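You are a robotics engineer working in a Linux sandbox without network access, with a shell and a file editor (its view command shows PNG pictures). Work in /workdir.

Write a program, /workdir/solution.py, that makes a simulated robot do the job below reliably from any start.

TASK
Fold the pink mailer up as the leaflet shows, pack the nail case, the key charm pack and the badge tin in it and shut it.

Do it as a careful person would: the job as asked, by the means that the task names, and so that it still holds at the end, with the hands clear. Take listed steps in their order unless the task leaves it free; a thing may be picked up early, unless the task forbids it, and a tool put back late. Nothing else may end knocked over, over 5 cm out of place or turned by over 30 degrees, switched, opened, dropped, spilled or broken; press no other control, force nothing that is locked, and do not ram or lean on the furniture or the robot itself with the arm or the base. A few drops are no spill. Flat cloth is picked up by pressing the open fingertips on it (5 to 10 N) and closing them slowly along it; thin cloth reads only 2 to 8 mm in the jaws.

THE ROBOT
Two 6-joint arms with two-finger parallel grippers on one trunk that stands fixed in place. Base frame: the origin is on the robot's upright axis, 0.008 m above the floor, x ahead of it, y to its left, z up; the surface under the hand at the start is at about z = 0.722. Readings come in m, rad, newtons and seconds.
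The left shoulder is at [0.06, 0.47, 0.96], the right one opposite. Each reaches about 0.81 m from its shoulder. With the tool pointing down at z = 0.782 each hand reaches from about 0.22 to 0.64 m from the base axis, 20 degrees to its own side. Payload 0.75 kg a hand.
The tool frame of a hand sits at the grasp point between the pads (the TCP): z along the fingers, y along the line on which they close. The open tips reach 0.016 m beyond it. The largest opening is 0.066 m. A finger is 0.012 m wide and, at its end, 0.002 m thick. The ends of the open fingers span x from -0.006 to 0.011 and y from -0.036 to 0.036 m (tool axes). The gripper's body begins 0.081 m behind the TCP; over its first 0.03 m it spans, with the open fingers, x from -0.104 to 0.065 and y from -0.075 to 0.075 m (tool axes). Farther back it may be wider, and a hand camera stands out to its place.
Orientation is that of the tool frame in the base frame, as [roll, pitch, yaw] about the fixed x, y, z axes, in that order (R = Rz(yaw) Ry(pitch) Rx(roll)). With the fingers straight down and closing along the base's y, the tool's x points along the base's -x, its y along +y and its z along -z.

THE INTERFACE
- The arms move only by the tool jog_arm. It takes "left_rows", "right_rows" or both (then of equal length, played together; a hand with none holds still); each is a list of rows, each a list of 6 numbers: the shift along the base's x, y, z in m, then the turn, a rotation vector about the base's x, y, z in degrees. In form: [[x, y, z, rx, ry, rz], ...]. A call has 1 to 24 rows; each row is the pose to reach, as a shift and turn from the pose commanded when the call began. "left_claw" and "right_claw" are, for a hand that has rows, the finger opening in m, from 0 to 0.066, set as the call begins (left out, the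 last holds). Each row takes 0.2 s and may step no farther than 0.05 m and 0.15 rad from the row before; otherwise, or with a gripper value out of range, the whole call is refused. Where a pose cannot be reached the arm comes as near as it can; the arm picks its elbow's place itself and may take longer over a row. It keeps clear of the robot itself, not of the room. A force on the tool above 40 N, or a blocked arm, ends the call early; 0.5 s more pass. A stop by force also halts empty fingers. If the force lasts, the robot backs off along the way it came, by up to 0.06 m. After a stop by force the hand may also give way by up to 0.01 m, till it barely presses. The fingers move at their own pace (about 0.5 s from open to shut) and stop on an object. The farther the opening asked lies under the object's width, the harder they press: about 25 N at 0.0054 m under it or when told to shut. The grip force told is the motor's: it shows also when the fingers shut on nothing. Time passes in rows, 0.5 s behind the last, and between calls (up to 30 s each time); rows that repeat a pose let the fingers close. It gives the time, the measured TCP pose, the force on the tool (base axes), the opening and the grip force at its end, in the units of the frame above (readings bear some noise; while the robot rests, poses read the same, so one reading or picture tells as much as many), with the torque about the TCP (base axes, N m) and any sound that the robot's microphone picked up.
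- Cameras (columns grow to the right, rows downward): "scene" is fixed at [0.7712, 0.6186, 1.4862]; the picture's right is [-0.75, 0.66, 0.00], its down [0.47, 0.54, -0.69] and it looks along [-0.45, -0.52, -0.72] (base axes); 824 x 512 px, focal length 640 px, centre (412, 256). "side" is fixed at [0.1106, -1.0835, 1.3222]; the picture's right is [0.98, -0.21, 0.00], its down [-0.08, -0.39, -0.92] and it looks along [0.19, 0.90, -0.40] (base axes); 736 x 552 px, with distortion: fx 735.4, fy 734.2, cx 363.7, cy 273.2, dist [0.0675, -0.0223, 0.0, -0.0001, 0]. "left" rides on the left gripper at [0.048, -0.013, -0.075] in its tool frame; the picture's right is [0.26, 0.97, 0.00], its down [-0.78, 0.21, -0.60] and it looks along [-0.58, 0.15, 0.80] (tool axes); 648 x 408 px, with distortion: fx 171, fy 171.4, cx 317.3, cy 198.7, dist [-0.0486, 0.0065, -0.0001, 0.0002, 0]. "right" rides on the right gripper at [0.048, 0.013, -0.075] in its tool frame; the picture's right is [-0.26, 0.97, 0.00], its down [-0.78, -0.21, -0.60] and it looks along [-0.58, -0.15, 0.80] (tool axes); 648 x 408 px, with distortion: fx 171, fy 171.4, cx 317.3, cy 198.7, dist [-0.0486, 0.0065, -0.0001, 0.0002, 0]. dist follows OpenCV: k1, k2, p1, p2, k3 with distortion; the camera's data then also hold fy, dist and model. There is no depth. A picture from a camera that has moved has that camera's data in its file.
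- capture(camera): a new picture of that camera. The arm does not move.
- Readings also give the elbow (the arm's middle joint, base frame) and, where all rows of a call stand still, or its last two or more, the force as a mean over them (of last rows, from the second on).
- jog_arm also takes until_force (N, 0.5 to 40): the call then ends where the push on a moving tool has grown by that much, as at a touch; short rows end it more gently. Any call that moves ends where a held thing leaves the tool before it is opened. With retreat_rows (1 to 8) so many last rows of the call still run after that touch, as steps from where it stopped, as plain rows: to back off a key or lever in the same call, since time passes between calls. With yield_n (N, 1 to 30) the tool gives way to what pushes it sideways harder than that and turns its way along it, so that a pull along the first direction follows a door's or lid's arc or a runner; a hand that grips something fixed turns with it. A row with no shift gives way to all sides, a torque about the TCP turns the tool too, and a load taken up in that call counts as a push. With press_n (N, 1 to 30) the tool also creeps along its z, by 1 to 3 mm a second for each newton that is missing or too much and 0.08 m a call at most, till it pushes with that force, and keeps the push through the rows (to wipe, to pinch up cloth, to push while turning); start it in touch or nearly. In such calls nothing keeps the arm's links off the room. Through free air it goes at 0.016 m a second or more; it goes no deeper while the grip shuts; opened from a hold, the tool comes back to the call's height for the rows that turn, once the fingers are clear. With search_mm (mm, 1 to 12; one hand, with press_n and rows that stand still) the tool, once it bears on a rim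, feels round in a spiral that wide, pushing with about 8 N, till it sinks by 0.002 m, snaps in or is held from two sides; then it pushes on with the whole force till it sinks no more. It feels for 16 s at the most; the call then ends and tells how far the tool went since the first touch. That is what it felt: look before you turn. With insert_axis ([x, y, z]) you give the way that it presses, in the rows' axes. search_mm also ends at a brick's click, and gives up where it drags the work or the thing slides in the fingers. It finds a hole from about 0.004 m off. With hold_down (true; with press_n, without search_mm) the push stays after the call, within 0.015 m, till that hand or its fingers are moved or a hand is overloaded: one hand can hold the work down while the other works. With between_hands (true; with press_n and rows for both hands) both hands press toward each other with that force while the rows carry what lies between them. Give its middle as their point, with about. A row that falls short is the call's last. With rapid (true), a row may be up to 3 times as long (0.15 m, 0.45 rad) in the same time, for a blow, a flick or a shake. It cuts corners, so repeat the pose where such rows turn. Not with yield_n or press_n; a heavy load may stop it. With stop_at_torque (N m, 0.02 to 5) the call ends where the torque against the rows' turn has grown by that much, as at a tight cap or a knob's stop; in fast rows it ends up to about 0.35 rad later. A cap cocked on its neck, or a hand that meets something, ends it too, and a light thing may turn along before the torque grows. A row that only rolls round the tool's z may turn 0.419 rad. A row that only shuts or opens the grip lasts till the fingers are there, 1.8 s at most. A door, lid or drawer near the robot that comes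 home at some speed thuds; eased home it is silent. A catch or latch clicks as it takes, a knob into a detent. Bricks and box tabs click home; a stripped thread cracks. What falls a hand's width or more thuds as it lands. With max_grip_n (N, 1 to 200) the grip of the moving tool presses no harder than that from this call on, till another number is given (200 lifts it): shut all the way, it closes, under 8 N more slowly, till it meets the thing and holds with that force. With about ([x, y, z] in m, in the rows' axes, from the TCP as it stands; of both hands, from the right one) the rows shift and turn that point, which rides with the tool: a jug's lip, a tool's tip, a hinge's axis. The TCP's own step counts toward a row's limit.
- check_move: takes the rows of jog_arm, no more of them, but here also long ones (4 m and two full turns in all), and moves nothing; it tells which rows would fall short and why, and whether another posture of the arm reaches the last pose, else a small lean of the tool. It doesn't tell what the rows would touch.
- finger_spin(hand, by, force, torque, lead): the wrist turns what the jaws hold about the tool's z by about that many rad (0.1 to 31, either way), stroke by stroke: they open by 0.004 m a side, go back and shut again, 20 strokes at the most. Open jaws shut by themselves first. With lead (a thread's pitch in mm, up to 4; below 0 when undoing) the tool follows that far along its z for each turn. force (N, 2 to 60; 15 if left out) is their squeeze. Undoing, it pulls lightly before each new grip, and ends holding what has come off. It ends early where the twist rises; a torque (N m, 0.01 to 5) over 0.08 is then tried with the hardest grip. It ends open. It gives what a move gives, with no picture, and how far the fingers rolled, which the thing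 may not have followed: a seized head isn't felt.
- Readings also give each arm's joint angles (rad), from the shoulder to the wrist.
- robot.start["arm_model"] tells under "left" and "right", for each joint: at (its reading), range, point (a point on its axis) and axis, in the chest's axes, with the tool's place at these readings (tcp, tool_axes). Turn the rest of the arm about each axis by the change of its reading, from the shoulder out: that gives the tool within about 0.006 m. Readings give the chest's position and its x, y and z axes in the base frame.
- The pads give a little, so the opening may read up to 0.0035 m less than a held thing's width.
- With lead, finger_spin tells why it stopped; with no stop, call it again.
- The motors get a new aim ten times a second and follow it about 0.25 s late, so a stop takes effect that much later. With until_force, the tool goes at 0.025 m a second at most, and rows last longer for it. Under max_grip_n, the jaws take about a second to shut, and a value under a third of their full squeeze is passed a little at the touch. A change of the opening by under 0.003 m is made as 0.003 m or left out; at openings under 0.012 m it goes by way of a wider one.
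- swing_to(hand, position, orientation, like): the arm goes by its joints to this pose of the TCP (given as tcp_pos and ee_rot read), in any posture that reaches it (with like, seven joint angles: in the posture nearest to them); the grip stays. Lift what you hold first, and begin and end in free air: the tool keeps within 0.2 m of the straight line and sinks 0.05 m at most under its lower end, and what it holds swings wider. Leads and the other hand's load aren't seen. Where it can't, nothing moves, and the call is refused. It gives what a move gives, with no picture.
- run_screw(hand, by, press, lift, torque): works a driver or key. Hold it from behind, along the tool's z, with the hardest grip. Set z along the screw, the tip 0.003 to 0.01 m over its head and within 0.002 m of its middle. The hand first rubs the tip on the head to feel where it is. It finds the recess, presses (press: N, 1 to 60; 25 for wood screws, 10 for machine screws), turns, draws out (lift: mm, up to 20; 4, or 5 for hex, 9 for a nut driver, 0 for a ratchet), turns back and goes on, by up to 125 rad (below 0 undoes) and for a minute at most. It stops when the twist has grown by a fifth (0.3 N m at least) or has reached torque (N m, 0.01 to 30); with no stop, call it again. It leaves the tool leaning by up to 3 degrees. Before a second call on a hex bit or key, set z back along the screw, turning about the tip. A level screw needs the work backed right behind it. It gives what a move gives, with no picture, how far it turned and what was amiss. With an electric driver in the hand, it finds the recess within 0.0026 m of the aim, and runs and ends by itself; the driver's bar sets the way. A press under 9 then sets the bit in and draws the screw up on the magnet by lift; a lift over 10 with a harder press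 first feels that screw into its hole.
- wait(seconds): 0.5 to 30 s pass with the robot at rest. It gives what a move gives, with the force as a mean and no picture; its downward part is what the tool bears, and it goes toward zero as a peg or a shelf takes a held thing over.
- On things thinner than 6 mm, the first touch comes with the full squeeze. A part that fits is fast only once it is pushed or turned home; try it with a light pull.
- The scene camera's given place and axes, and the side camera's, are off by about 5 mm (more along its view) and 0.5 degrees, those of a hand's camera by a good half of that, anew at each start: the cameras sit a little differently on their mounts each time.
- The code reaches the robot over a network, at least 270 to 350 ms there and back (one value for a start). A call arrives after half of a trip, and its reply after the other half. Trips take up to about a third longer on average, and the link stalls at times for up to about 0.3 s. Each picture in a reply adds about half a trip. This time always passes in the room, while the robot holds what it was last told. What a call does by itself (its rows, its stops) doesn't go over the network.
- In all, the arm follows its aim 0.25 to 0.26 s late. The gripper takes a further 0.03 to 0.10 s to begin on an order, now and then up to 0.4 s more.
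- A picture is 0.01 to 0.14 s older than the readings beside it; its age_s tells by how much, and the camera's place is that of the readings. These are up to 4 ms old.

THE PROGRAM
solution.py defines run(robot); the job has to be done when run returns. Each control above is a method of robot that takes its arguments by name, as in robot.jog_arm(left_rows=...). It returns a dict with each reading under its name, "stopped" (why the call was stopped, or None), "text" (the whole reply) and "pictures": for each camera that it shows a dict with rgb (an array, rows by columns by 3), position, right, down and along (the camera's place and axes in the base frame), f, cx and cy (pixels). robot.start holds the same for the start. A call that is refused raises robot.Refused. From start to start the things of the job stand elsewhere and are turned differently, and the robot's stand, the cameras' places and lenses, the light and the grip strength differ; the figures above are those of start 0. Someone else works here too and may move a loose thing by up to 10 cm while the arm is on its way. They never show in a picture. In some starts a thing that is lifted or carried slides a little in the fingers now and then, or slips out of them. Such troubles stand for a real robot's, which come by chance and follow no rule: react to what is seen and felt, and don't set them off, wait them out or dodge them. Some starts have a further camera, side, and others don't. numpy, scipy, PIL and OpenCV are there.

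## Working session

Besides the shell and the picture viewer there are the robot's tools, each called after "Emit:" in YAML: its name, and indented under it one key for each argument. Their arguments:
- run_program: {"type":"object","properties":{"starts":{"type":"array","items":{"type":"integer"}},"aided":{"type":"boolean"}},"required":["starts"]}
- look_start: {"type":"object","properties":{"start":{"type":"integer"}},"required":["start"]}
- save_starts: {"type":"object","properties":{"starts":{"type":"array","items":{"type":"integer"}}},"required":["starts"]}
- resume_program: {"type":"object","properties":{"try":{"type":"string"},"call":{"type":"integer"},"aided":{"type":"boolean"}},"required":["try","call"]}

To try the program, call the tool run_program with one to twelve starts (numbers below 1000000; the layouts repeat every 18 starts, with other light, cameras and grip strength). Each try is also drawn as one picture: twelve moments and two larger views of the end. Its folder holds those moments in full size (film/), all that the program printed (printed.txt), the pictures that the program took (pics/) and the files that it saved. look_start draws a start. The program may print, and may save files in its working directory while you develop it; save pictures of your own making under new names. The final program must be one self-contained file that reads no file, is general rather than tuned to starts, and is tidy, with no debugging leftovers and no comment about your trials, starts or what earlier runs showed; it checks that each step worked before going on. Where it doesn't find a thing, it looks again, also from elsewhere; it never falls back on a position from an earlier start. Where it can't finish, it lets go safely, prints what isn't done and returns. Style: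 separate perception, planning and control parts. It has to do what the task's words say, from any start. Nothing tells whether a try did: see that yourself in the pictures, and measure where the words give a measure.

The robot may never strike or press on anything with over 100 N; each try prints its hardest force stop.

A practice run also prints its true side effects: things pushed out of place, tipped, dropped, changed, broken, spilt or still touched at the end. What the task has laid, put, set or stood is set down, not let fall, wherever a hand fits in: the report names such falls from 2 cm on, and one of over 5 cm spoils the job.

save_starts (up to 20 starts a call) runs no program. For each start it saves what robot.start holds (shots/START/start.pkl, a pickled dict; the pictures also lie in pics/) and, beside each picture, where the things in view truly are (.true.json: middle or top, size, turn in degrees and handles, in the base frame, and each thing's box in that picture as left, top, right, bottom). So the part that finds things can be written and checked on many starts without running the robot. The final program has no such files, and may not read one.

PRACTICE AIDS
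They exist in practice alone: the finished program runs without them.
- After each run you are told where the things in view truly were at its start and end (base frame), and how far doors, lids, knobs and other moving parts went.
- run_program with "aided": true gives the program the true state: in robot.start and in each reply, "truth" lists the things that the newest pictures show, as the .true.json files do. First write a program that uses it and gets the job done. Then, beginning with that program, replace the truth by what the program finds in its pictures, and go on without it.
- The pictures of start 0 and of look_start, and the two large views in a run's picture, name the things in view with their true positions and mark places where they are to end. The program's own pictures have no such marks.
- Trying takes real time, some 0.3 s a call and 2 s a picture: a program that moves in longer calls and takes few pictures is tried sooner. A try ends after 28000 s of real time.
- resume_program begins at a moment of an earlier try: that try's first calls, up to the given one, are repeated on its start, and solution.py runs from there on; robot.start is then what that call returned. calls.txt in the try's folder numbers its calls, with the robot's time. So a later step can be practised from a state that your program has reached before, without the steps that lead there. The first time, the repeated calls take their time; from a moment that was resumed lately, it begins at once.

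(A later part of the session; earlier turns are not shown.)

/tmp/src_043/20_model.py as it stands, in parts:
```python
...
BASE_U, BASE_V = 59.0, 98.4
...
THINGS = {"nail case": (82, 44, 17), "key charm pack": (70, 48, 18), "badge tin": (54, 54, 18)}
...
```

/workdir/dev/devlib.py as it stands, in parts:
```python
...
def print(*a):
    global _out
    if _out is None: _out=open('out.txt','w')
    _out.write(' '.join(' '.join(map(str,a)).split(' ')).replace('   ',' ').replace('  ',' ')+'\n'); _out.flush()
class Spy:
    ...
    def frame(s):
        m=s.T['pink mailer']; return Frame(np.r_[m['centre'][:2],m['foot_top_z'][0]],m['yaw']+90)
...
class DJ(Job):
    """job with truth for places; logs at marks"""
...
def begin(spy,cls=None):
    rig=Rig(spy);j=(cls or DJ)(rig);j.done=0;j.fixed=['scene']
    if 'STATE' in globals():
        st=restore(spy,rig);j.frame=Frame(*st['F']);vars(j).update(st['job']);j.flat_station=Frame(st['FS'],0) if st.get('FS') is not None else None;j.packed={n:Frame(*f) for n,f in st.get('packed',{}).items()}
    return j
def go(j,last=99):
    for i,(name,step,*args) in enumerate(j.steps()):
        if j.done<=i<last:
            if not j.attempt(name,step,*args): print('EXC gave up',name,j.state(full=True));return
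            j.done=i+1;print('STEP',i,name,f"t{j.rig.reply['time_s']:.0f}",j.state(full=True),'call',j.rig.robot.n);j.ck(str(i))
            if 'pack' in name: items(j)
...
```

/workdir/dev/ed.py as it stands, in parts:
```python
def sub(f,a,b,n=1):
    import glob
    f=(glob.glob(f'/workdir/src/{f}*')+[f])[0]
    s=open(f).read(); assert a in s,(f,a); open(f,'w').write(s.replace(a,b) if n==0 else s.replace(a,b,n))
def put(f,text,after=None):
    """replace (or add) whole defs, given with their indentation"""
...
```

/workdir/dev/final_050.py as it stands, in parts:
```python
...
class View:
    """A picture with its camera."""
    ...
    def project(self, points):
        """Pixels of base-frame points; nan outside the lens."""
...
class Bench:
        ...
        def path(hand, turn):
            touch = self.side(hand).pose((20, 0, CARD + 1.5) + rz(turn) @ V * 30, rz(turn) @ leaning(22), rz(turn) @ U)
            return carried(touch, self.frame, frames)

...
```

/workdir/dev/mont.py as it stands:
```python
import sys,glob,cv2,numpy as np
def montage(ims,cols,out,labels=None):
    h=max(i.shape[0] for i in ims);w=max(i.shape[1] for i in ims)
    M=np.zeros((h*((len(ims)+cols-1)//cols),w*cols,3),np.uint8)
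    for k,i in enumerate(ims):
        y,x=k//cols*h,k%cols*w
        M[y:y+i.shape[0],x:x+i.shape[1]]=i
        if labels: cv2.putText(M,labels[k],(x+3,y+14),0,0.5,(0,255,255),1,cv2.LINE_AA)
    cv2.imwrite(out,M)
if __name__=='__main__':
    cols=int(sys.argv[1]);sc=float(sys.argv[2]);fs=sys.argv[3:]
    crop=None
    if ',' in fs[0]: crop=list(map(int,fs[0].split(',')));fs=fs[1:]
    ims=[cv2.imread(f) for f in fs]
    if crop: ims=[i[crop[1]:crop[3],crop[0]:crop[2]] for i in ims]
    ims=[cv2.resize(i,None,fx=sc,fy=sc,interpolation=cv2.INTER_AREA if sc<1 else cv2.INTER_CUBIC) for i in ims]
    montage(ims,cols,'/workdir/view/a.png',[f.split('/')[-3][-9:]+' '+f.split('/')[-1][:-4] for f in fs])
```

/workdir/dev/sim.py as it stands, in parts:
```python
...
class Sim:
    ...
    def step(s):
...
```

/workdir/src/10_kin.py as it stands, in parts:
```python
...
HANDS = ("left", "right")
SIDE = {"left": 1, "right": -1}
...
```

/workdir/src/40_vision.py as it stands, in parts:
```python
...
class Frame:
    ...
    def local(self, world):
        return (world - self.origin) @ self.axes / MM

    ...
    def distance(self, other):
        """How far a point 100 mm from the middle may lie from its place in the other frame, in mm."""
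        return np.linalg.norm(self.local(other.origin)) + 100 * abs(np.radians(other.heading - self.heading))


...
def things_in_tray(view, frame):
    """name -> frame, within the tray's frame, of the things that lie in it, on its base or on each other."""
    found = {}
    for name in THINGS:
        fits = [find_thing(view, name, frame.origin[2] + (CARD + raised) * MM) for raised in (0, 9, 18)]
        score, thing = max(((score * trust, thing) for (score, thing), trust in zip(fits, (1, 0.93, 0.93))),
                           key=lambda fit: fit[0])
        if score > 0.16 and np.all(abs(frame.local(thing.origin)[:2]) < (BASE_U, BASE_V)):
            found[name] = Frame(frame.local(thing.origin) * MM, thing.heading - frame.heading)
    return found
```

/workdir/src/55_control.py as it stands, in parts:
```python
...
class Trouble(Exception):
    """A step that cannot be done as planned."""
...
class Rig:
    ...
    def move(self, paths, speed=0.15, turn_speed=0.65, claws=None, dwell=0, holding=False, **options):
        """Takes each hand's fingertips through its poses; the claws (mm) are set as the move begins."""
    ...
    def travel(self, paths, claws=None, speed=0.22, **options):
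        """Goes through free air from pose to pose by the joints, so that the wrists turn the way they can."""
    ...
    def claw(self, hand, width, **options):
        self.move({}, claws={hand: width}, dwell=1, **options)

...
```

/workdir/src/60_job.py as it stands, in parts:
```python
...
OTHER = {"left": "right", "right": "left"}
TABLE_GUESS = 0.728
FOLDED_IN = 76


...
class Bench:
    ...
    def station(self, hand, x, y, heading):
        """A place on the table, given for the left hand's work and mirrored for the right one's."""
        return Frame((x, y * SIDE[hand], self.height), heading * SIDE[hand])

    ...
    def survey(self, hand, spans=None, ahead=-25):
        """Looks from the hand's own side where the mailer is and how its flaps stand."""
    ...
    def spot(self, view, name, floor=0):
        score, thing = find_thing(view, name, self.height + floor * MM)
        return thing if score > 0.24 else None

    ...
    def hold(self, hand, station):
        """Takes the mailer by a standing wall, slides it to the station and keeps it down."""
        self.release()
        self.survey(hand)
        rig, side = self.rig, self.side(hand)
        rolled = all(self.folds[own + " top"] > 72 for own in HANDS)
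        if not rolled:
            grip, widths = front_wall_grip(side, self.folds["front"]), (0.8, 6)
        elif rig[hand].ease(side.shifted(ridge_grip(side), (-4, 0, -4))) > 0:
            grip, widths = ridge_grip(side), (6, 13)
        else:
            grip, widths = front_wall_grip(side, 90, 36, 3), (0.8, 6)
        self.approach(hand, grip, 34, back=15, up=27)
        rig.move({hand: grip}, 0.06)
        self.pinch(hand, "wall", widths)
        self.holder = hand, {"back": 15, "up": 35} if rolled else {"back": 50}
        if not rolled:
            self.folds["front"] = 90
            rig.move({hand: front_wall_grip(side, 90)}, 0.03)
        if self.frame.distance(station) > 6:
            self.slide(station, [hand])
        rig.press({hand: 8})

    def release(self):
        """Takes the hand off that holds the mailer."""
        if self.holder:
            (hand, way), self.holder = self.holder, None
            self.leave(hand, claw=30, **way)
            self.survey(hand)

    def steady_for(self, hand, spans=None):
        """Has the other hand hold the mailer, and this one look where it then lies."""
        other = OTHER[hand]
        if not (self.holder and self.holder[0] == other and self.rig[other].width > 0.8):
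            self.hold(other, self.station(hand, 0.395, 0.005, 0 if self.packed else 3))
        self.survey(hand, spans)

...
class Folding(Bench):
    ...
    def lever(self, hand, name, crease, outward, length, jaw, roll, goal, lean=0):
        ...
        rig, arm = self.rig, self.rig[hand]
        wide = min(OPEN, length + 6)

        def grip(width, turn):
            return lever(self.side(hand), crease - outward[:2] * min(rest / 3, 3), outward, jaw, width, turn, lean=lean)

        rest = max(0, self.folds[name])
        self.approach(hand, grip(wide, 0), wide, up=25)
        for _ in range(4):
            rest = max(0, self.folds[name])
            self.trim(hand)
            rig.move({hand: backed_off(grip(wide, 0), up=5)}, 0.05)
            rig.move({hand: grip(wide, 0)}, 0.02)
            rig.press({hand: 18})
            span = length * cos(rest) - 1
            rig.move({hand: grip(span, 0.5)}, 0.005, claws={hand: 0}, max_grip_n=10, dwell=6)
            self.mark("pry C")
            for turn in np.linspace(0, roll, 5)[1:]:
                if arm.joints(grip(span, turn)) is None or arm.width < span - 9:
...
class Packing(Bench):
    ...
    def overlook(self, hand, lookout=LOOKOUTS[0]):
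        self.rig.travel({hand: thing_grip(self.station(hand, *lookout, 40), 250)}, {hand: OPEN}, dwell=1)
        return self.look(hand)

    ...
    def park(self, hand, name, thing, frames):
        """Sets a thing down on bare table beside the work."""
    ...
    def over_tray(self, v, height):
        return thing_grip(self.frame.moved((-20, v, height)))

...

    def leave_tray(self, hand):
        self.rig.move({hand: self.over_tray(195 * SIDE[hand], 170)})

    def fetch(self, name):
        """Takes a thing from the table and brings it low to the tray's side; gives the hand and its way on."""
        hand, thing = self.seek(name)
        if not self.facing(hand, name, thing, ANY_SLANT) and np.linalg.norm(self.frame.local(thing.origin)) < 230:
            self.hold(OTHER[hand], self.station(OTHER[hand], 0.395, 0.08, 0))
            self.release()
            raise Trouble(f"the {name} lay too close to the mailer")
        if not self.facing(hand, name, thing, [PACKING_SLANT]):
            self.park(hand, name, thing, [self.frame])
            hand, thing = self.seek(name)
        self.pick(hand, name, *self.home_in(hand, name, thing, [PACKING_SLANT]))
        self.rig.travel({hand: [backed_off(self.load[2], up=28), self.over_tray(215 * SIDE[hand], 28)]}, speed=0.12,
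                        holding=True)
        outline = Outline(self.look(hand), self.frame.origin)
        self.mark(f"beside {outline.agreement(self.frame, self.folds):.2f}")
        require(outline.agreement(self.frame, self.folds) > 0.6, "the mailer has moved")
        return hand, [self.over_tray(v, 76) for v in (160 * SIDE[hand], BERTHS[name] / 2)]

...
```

View /workdir/view/a.png

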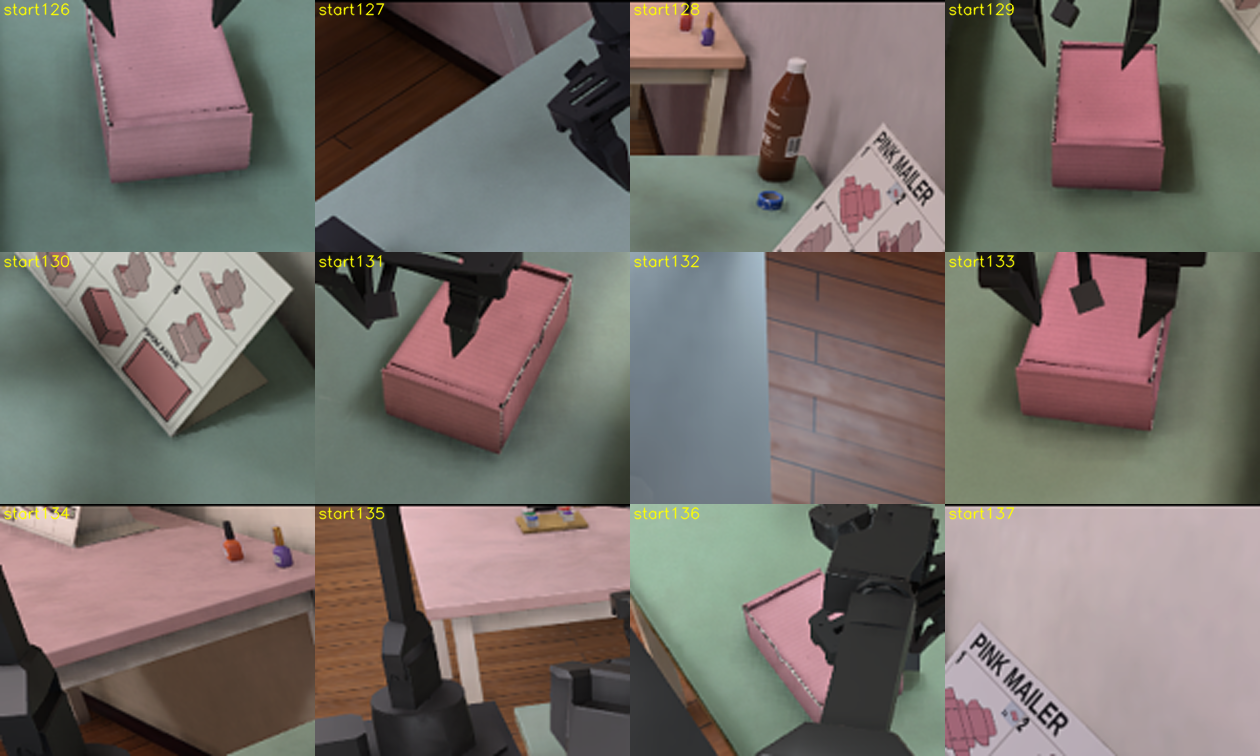

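```bash
cd /workdir && cat > dev/ends.py <<'E'
import sys,glob,cv2,json,numpy as np
sys.path.insert(0,'/workdir/dev');sys.path.insert(0,'/workdir')
from mont import montage
import final_050 as S
ims=[];lab=[]
for d in sorted(glob.glob(f'/workdir/runs/{sys.argv[1]}_start*')):
  for cam in ('left','right'):
    f=sorted(glob.glob(d+f'/pics/*_{cam}.png'))[-1]
    im=cv2.imread(f); j=json.load(open(f[:-4]+'.json')); j['rgb']=im
    x,y=S.View(j,cam).project(np.array([0.385,0.06,0.765]))
    y=int(np.clip(y,60,im.shape[0]-60));x=int(np.clip(x,60,im.shape[1]-60))
    ims.append(cv2.resize(im[y-60:y+60,x-60:x+60],None,fx=1.8,fy=1.8,interpolation=cv2.INTER_CUBIC));lab.append(d.split('start')[1]+cam[0])
montage(ims,6,'/workdir/view/a.png',lab)
E
python3 dev/ends.py 050
```

```text
(no output)
```

View /workdir/view/a.png

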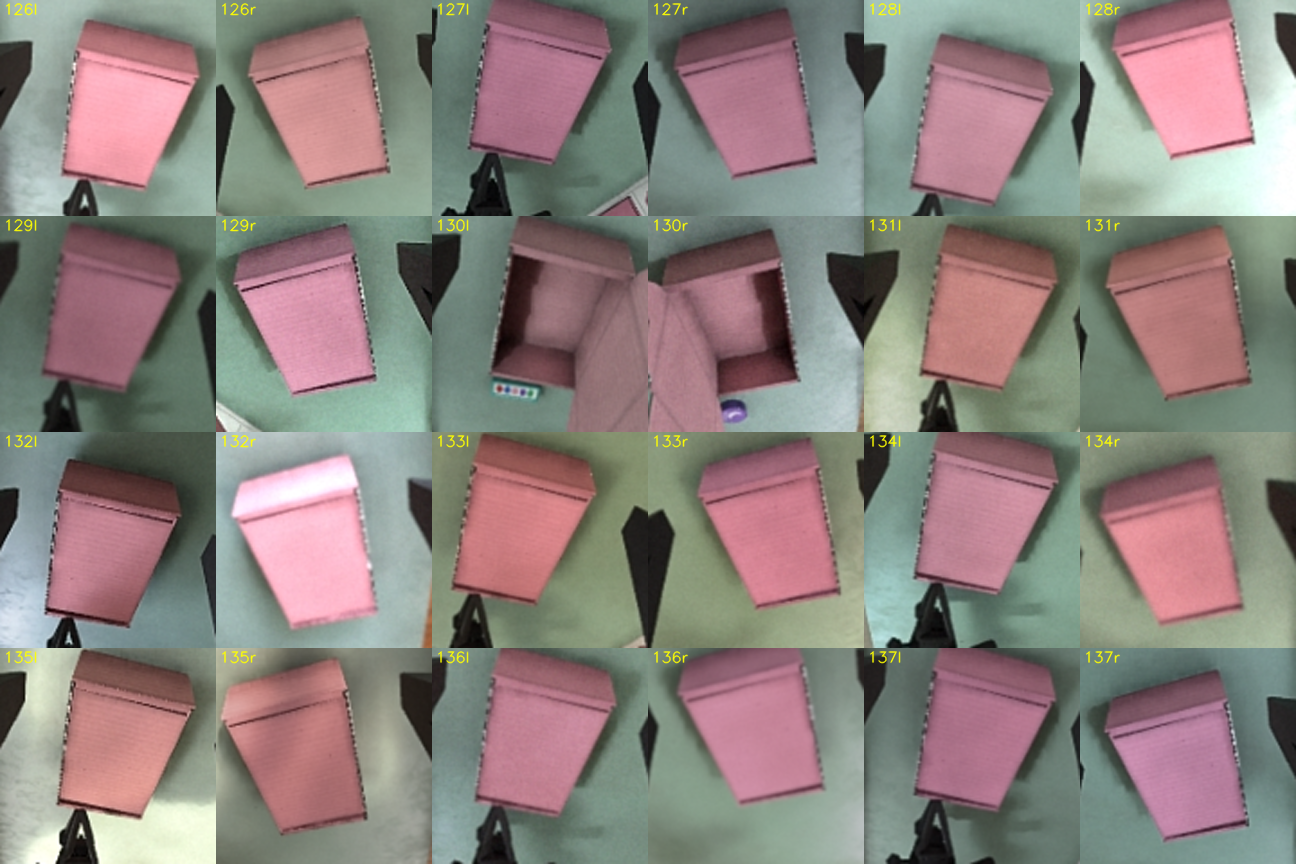

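```bash
cd /workdir && sed -n 515,552p runs/050_start133/calls.txt | tr '\n' ';'; python3 dev/mont.py 2 2.4 200,60,460,260 runs/050_start133/pics/{584_left,616_left,618_right,623_left}.png
```

```text
515 1115.1 s jog_arm;516 1119.8 s jog_arm;517 1120.2 s capture;518 1122.1 s jog_arm;519 1124.8 s jog_arm;520 1126.2 s jog_arm;521 1129.2 s jog_arm;522 1133.3 s jog_arm;523 1133.7 s capture;524 1135.7 s jog_arm;525 1136.1 s capture;526 1142.2 s jog_arm;527 1145.1 s jog_arm;528 1146.6 s jog_arm;529 1147.8 s jog_arm;530 1148.2 s capture;531 1150.8 s jog_arm;532 1152.7 s jog_arm;533 1153.8 s jog_arm;534 1155.0 s jog_arm;535 1157.0 s jog_arm;536 1159.4 s jog_arm;537 1161.6 s jog_arm;538 1163.5 s jog_arm;539 1165.5 s jog_arm;540 1167.6 s jog_arm;541 1169.6 s jog_arm;542 1171.3 s jog_arm;543 1173.4 s jog_arm;544 1174.7 s jog_arm;545 1176.2 s jog_arm;546 1177.7 s jog_arm;547 1178.9 s jog_arm;548 1180.9 s jog_arm;549 1182.5 s jog_arm;550 1185.0 s jog_arm;551 1186.6 s jog_arm;552 1187.7 s swing_to;
```

View /workdir/view/a.png

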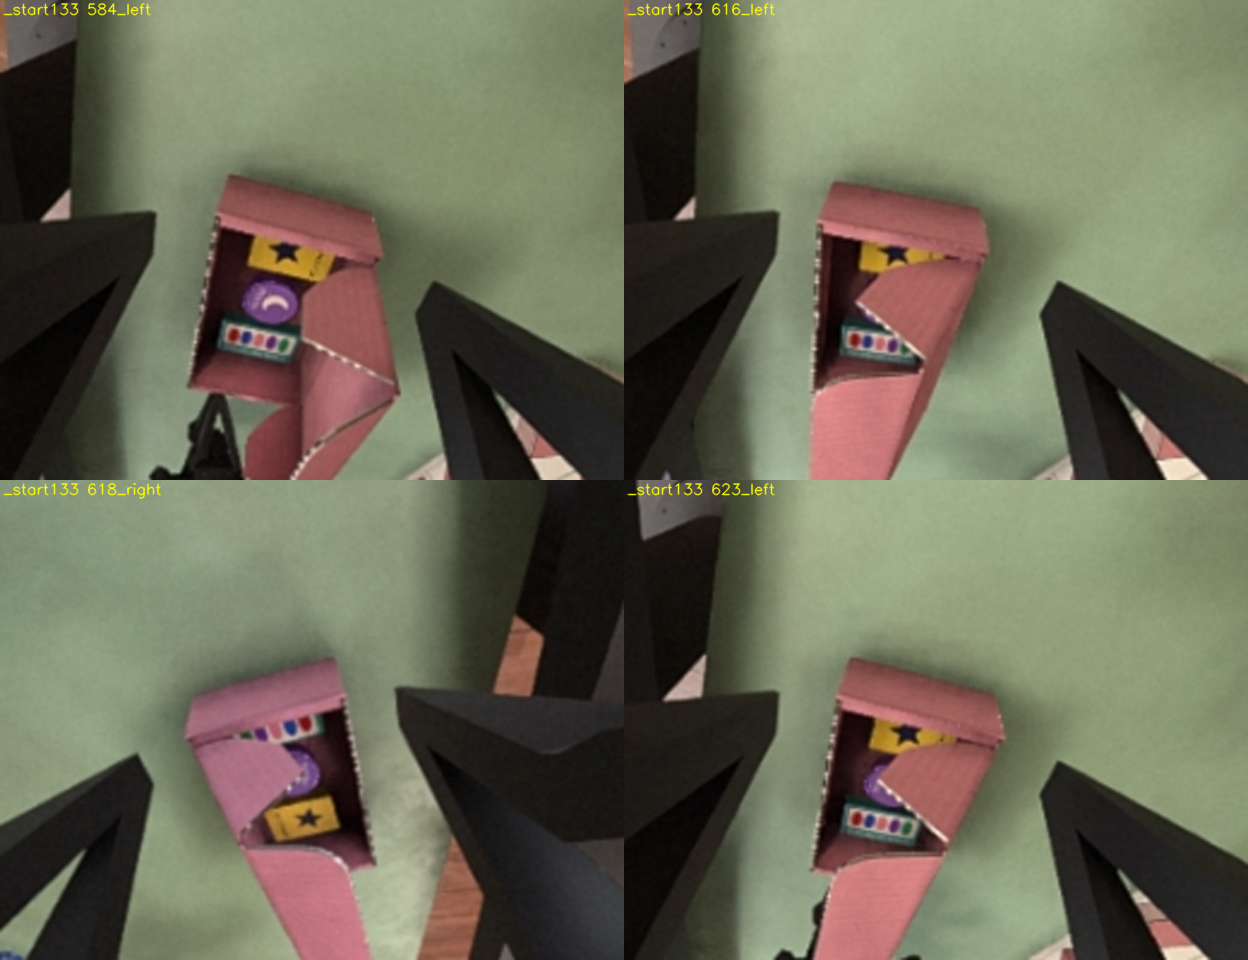

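```bash
cd /workdir && cat dev/e23.py; cat dev/e20.py; cat dev/devlib.py; cat dev/build.sh; cat dev/s; cat /tmp/d1.py
```

```text
class P(DJ):
    todo=()
    def hit(s,k):
        if k in s.todo: s.todo.remove(k);print('PROVOKE',k,s.rig.robot.n);return True
    def mark(s,l):
        DJ.mark(s,l)
        if isinstance(l,str) and s.hit(l): raise Trouble('provoked '+l)
    def feel(s,hand,what,*a):
        DJ.feel(s,hand,what,*a)
        if not a and s.hit('feel '+what): raise Trouble('provoked feel '+what)
    def fold_ears(s,h):
        DJ.fold_ears(s,h)
        if s.hit('ears'): raise Trouble('provoked ears')
    def fold_lid_flaps(s,h):
        DJ.fold_lid_flaps(s,h)
        if s.hit('flaps'): raise Trouble('provoked flaps')
    def lock_side(s,h):
        global side_wall_squeeze
        if not s.hit('lock'): return DJ.lock_side(s,h)
        old=side_wall_squeeze
        def bad(*a): raise Trouble('provoked lock')
        side_wall_squeeze=bad
        try: DJ.lock_side(s,h)
        finally: side_wall_squeeze=old
    def fetch(s,name):
        hand,path=DJ.fetch(s,name)
        if s.hit('table '+name): s.rig.claw(hand,66,max_grip_n=200);raise Trouble('provoked slip')
        if s.hit('tray '+name):
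            s.rig.move({hand:path+[thing_grip(s.frame.moved((-8,-22,20 if name[0]=="n" else 32),15))]},0.12,holding=True);s.rig.claw(hand,56,max_grip_n=200);raise Trouble('provoked slip')
        return hand,path
    def shut_lid(s,hand):
        global tuck_guide
        if not s.hit('lid'): return DJ.shut_lid(s,hand)
        old=tuck_guide
        tuck_guide=lambda side,lid,*a: old(side,lid,*a) if lid<35 else (backed_off(old(side,30,90,0)[0],up=40) if lid<50 else side.shifted(lid_push(side,lid-15,35,66),(0,0,0)),66)
        try: DJ.shut_lid(s,hand)
        finally: tuck_guide=old
def main(spy):
    j=begin(spy,P);j.skip=('wall g','tuck g','back ear g','lowered','side flap g','front 1','lid g');h=round(spy.frame().heading)
    j.todo={-16:['lid'],10:['lock','tray nail case']}.get(h,[]);go(j)
def main(spy):
    j=begin(spy);j.skip=('wall g','tuck g','back ear g','lid 0','lid -','lid 1','lid 2','lid 8','lid 3','lid 4','lid 5','lowered');go(j)

# ---------------- development aids ----------------
import sys, pickle, os, traceback
np.set_printoptions(precision=1,suppress=True,linewidth=170)
_out=None
def print(*a):
    global _out
    if _out is None: _out=open('out.txt','w')
    _out.write(' '.join(' '.join(map(str,a)).split(' ')).replace('   ',' ').replace('  ',' ')+'\n'); _out.flush()
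class Spy:
    def __init__(s,robot):
        s.robot=robot; s.start=robot.start; s.Refused=robot.Refused; s.log=[('start',{},robot.start)]; s.T={}; s.n=0; s.take(robot.start)
    def take(s,r):
        s.fresh={t['name']:t for t in r.get('truth',[])}; s.T.update(s.fresh)
    def __getattr__(s,k):
        def f(**kw):
            r=getattr(s.robot,k)(**kw); s.n+=1; s.log.append((k,kw,r)); s.take(r)
            extra=[l for l in r['text'].split('\n') if not l.startswith(('time_s','left_','right_','chest','left joints','right joints','stops so','taken'))]
            if extra: print('NOTE',s.n,str(extra).replace('; the commanded pose is now the measured one',''))
            if k=='capture': cv2.imwrite(f"c{s.n:03d}_{kw['camera']}.png",r['pictures'][kw['camera']]['rgb'][...,::-1])
            return r
        return f
    def save(s): pickle.dump(s.log,open('log.pkl','wb'))
    def frame(s):
        m=s.T['pink mailer']; return Frame(np.r_[m['centre'][:2],m['foot_top_z'][0]],m['yaw']+90)
    def angles(s):
        m=s.T.get('pink mailer',{})
        return f"{m.get('centre')} y{m.get('yaw',0)+90} t{m.get('tilt')} "+' '.join(''.join(w[0] for w in n.split()[2:])+('=' if n in s.fresh else '~')+f"{t['now']:.0f}" for n,t in sorted(s.T.items()) if 'now' in t and abs(t['now'])>0.5)
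def checkpoint(spy,rig,tag,**k):
    st=dict(arms={h:dict(vars(a)) for h,a in rig.arms.items()},T=spy.T,n=spy.n,**k)
    pickle.dump(st,open(f'ck_{tag}.pkl','wb'))
def restore(spy,rig):
    import base64
    st=pickle.loads(base64.b64decode(STATE))
    for h in HANDS: vars(rig[h]).update({'adrift':False,**st['arms'][h]})
    spy.T=st['T']; spy.n=st['n']
    return st
def run(robot):
    spy=Spy(robot)
    try: main(spy)
    except Exception as e: print('EXC',repr(e),*[f'{x.name}:{x.lineno}' for x in traceback.extract_tb(e.__traceback__)][3:],'call',spy.n)
    finally: spy.save()
class DJ(Job):
    """job with truth for places; logs at marks"""
    quiet=('pry ','load');skip=();fit=None;cams=('scene',);old={}
    def state(s,full=False):
        if full: s.old={}
        spy=s.rig.robot;m=spy.T['pink mailer'];now={n:t['now'] for n,t in spy.T.items() if 'now' in t}
        ch=' '.join((''.join(w[0] for w in n.split()[2:]))+f'={a:.0f}' for n,a in sorted(now.items()) if abs(a-s.old.get(n,0))>1.5);s.old={n:a if abs(a-s.old.get(n,0))>1.5 else s.old.get(n,0) for n,a in now.items()}
        return f"({m['centre'][0]*1000:.0f},{m['centre'][1]*1000:.0f},{m['yaw']+90:.0f}{' tilt%d'%m['tilt'] if m['tilt'] else ''}){'' if 'pink mailer' in spy.fresh else '?'} {ch}"
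    def mark(s,l):
        spy=s.rig.robot
        if isinstance(l,Fit): s.fit=tuple(l[1:3]);return
        if l.startswith(s.skip): return
        if l.startswith(s.quiet):
            s.trail=getattr(s,'trail','')+f"{l[4:].replace(' ','')}:{max((b.squeeze,b.width) for b in s.rig.arms.values() if b.push.any())[1]:.0f} ";return
        if getattr(s,'trail',''): print('  ',s.trail);s.trail=''
        for c in s.cams:
            if c in HANDS or c in s.fixed: spy.capture(camera=c)
        print(spy.n,l,f"t{s.rig.reply['time_s']:.0f}",s.state(),'|',*[f"{h[0]} w{a.width:.0f} q{a.squeeze:.0f} F{np.int32(a.force)} e{np.int32(np.round((a.pose[0]-a.aimed[0])*1000))}" for h,a in s.rig.arms.items() if np.linalg.norm(s.frame.local(a.pose[0]))<265])
    def seen(s,tag,r):
        spy=s.rig.robot;T=truefolds(spy.fresh);F=spy.frame();return f"{spy.n} {tag} {r and np.round(r,2).tolist()} d{(s.frame.origin-F.origin)*1000} {s.frame.heading-F.heading:.1f} "+' '.join(f"{''.join(w[0] for w in n.split())}:{s.folds[n]:.0f}/{a:.0f}" for n,a in T.items() if abs(s.folds[n]-a)>6)
    def survey(s,*a,**k):
        if getattr(s,'trail',''): print('PRY',s.trail);s.trail=''
        try: return Job.survey(s,*a,**k)
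        finally: print(s.seen('survey '+a[0][0],s.fit),s.state())
    def trim(s,*a,**k):
        try: return Job.trim(s,*a,**k)
        finally: print(s.seen('trim '+a[0][0],s.fit))
    def let_go(s):
        print('LETGO',s.rig.robot.n,*[f'{x.name}' for x in traceback.extract_tb(sys.exc_info()[2])][1:],s.state());Job.let_go(s)
    def ck(s,tag): checkpoint(s.rig.robot,s.rig,tag,F=(s.frame.origin,s.frame.heading),FS=s.flat_station and s.flat_station.origin,job={k:v for k,v in vars(s).items() if k not in('rig','frame','skip','packed','flat_station')},packed={n:(f.origin,f.heading) for n,f in s.packed.items()})
def truefolds(T):
    return {n[12:].replace('lid wing','wing').replace('wall top','top').replace(' wall','').replace(' flap',''):t['now'] for n,t in T.items() if 'now' in t}
def begin(spy,cls=None):
    rig=Rig(spy);j=(cls or DJ)(rig);j.done=0;j.fixed=['scene']
    if 'STATE' in globals():
        st=restore(spy,rig);j.frame=Frame(*st['F']);vars(j).update(st['job']);j.flat_station=Frame(st['FS'],0) if st.get('FS') is not None else None;j.packed={n:Frame(*f) for n,f in st.get('packed',{}).items()}
    return j
def go(j,last=99):
    for i,(name,step,*args) in enumerate(j.steps()):
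        if j.done<=i<last:
            if not j.attempt(name,step,*args): print('EXC gave up',name,j.state(full=True));return
            j.done=i+1;print('STEP',i,name,f"t{j.rig.reply['time_s']:.0f}",j.state(full=True),'call',j.rig.robot.n);j.ck(str(i))
            if 'pack' in name: items(j)
def items(j):
    spy=j.rig.robot;F=spy.frame();seen=j.packed;print('ITEMS',*[f"{n[:4]}{'' if n in spy.fresh else '?'} {np.int32(np.round(F.local(np.array(spy.T[n]['centre']))))} {(spy.T[n]['yaw']-F.heading+45)%90-45:.0f}"+(f" seen {np.int32(np.round(seen[n].origin[:2]*1000))} {(seen[n].heading+45)%90-45:.0f};" if seen.get(n) else ';') for n in THINGS if n in spy.T])
def refresh(j,n):
    """after a resume at another call than the checkpoint's (hands in free air)"""
    j.rig.robot.n=n;j.rig.note(j.rig.robot.start);j.rig.robot.take(j.rig.robot.start);j.holder=None
    for h in HANDS: j.rig[h].take_over();j.rig.anchor(h)
#!/bin/bash
# build.sh [experiment.py [checkpoint.pkl]]
cd /workdir
cat src/*.py > solution.py
if [ -n "$1" ]; then cat dev/devlib.py $1 >> solution.py; fi
if [ -n "$2" ]; then echo "STATE='$(base64 -w0 $2)'" >> solution.py; fi
python3 -m py_compile solution.py
#!/bin/bash
# short summary of the newest run (or run $1)
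cd /workdir; n=${1:-$(ls runs | tail -1 | cut -c1-3)}; for d in runs/${n}_*; do echo "== $d: $(grep '^STEP' $d/out.txt | tail -1 | sed -E 's/ (bw|fw|[lr](be|fe|ow|wt|iw))=[0-9-]+//g')"; grep -E '^(EXC|Could|LETGO)' $d/out.txt | sed 's/; the commanded pose is now the measured one//' | cut -c1-200; grep ITEMS $d/out.txt | tail -1 | sed -E 's/ seen [^;]*//g'; done
exec(open('/workdir/dev/dry.py').read())
def require(c,m): pass
DryJob.feel=lambda s,*a,**k:None
_d=dry
def dry(at,folds,f,z=.722):
    def g(j): j.height=z; j.flat_station=j.station("left",np.clip(at[0]-.08,.325,.34),.01,0); f(j)
    return _d(at,folds,g,z=z)
L=[(.271,.04,27),(.37,.096,-17),(.249,-.12,-15),(.429,0,11),(.324,-.076,-16),(.304,-.131,1),(.29,.016,10),(.271,-.224,-5),(.322,.01,2),(.353,.04,-39),(.393,-.059,66),(.329,-.038,-2),(.333,.034,18),(.331,-.068,-27),(.346,-.045,77),(.375,-.093,-35),(.391,-.03,63),(.44,.213,81)]
if __name__=='__main__':
  for i,at in enumerate(L): print(i,dry(at,{},lambda j:j.square_blank(),z=.715))
```

```bash
cd /workdir && python3 - <<'E'
import sys; sys.path.insert(0,'dev')
from ed import sub,put
put('60','''
    def shift_tray(self, y):
        self.hold(HANDS[int(self.frame.origin[1] + y < 0)], self.station("left", TRAY_X, y, 0))
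        self.release()

    def centre_tray(self):
        """Brings a tray that stands aside back within both hands' reach; things in its way are put aside first."""
        home = self.station("left", TRAY_X, 0, 0)
        if self.frame.distance(home) < 40:
            return
        hand = HANDS[int(self.frame.origin[1] > 0)]
        for name in THINGS:
            thing = self.spot(self.overlook(hand), name)
            if thing and abs(thing.origin[1]) < 0.2 and not over_base(self.frame, thing):
                self.park(hand, name, thing, [home])
        self.shift_tray(0)
''',after='leave_tray')
sub('60','''            self.hold(OTHER[hand], self.station(OTHER[hand], 0.395, 0.08, 0))
            self.release()
''','''            self.shift_tray(-0.08 * SIDE[hand])
''')
sub('60','''        self.release()
        self.survey(hand)
        rig.travel({hand: self.over_tray(195''','''        self.release()
        self.survey(hand)
        self.centre_tray()
        rig.travel({hand: self.over_tray(195''')
sub('60','self.station(hand, 0.395, 0.005,','self.station(hand, TRAY_X, 0.005,')
sub('60','FOLDED_IN = 76\n','TRAY_X = 0.395\nFOLDED_IN = 76\nTRIES = 7\n')
sub('60','''        for _ in range(4):
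            try:
                step(''','''        for _ in range(TRIES):
            try:
                step(''')
put('40','''
def over_base(frame, thing):
    return bool(np.all(abs(frame.local(thing.origin)[:2]) < (BASE_U, BASE_V)))
''',after='find_thing')
sub('40','if score > 0.16 and np.all(abs(frame.local(thing.origin)[:2]) < (BASE_U, BASE_V)):','if score > 0.16 and over_base(frame, thing):')
E
cat > dev/e24.py <<'E'
DROPS={27:(150,100,125),-17:(125,92,110),-15:(110,80,100),11:(100,60,92),-16:(92,30,80),1:(80,150,60),10:(60,125,30),-5:(0,0,0),2:(30,110,150),-39:(104,104,104),66:(86,86,86),-2:(116,70,70)}
class P(DJ):
    todo={}
    def where(s,name):
        spy=s.rig.robot;F=spy.frame();t=spy.T[name]
        return f"{name[:4]}{'' if name in spy.fresh else '?'} {np.int32(np.round(F.local(np.array(t['centre']))))} yaw {(t['yaw']-F.heading+90)%180-90:.0f} tilt {t.get('tilt')}"
    def inspect(s,hand):
        DJ.inspect(s,hand)
        if getattr(s,'dropped',None): print('FELL',s.rig.robot.n,s.where(s.dropped),'seen',s.dropped in s.packed and np.int32(s.packed[s.dropped].origin*1000));s.dropped=None
    def fetch(s,name):
        hand,path=DJ.fetch(s,name)
        v=s.todo.pop(name,0)
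        if v:
            print('PROVOKE',name,v,s.rig.robot.n);s.dropped=name
            s.rig.move({hand:[path[0],s.over_tray(v*SIDE[hand],76)]},0.12,holding=True)
            s.rig.claw(hand,THINGS[name][1]+3,max_grip_n=200);s.rig.claw(hand,66);raise Trouble('provoked slip')
        return hand,path
    def attempt(s,what,*a):
        ok=DJ.attempt(s,what,*a)
        if not ok and 'pack' in what: print('EXC skipped',what);return True
        return ok
TRIES=4
def main(spy):
    j=begin(spy,P);h=round(spy.frame().heading)
    j.skip=('wall g','tuck g','back ear g','lowered','side flap g','front','ear','curl','roll','wing')+(() if h==-5 else ('lid',))
    j.todo=dict(zip(THINGS,DROPS.get(h,())));go(j)
E
grep -o 'self.mark([^)]*)' src/60_job.py | tr '\n' ' '; dev/build.sh dev/e24.py
```

```text
self.mark(fit) self.mark(f"flaps {[round(self.folds[name]) self.mark(fit) self.mark(what + " gripped") self.mark("lowered " + name) self.mark(f"calibrated {np.sort(errors) self.mark("pry C") self.mark(f"pry {turn:.0f}") self.mark("front 168") self.mark("squeezed") self.mark("dragged down") self.mark(f"beside {outline.agreement(self.frame, self.folds) self.mark("pinned") self.mark("lid guided") self.mark(f"pressed, ajar {ajar:.1f}") 
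```

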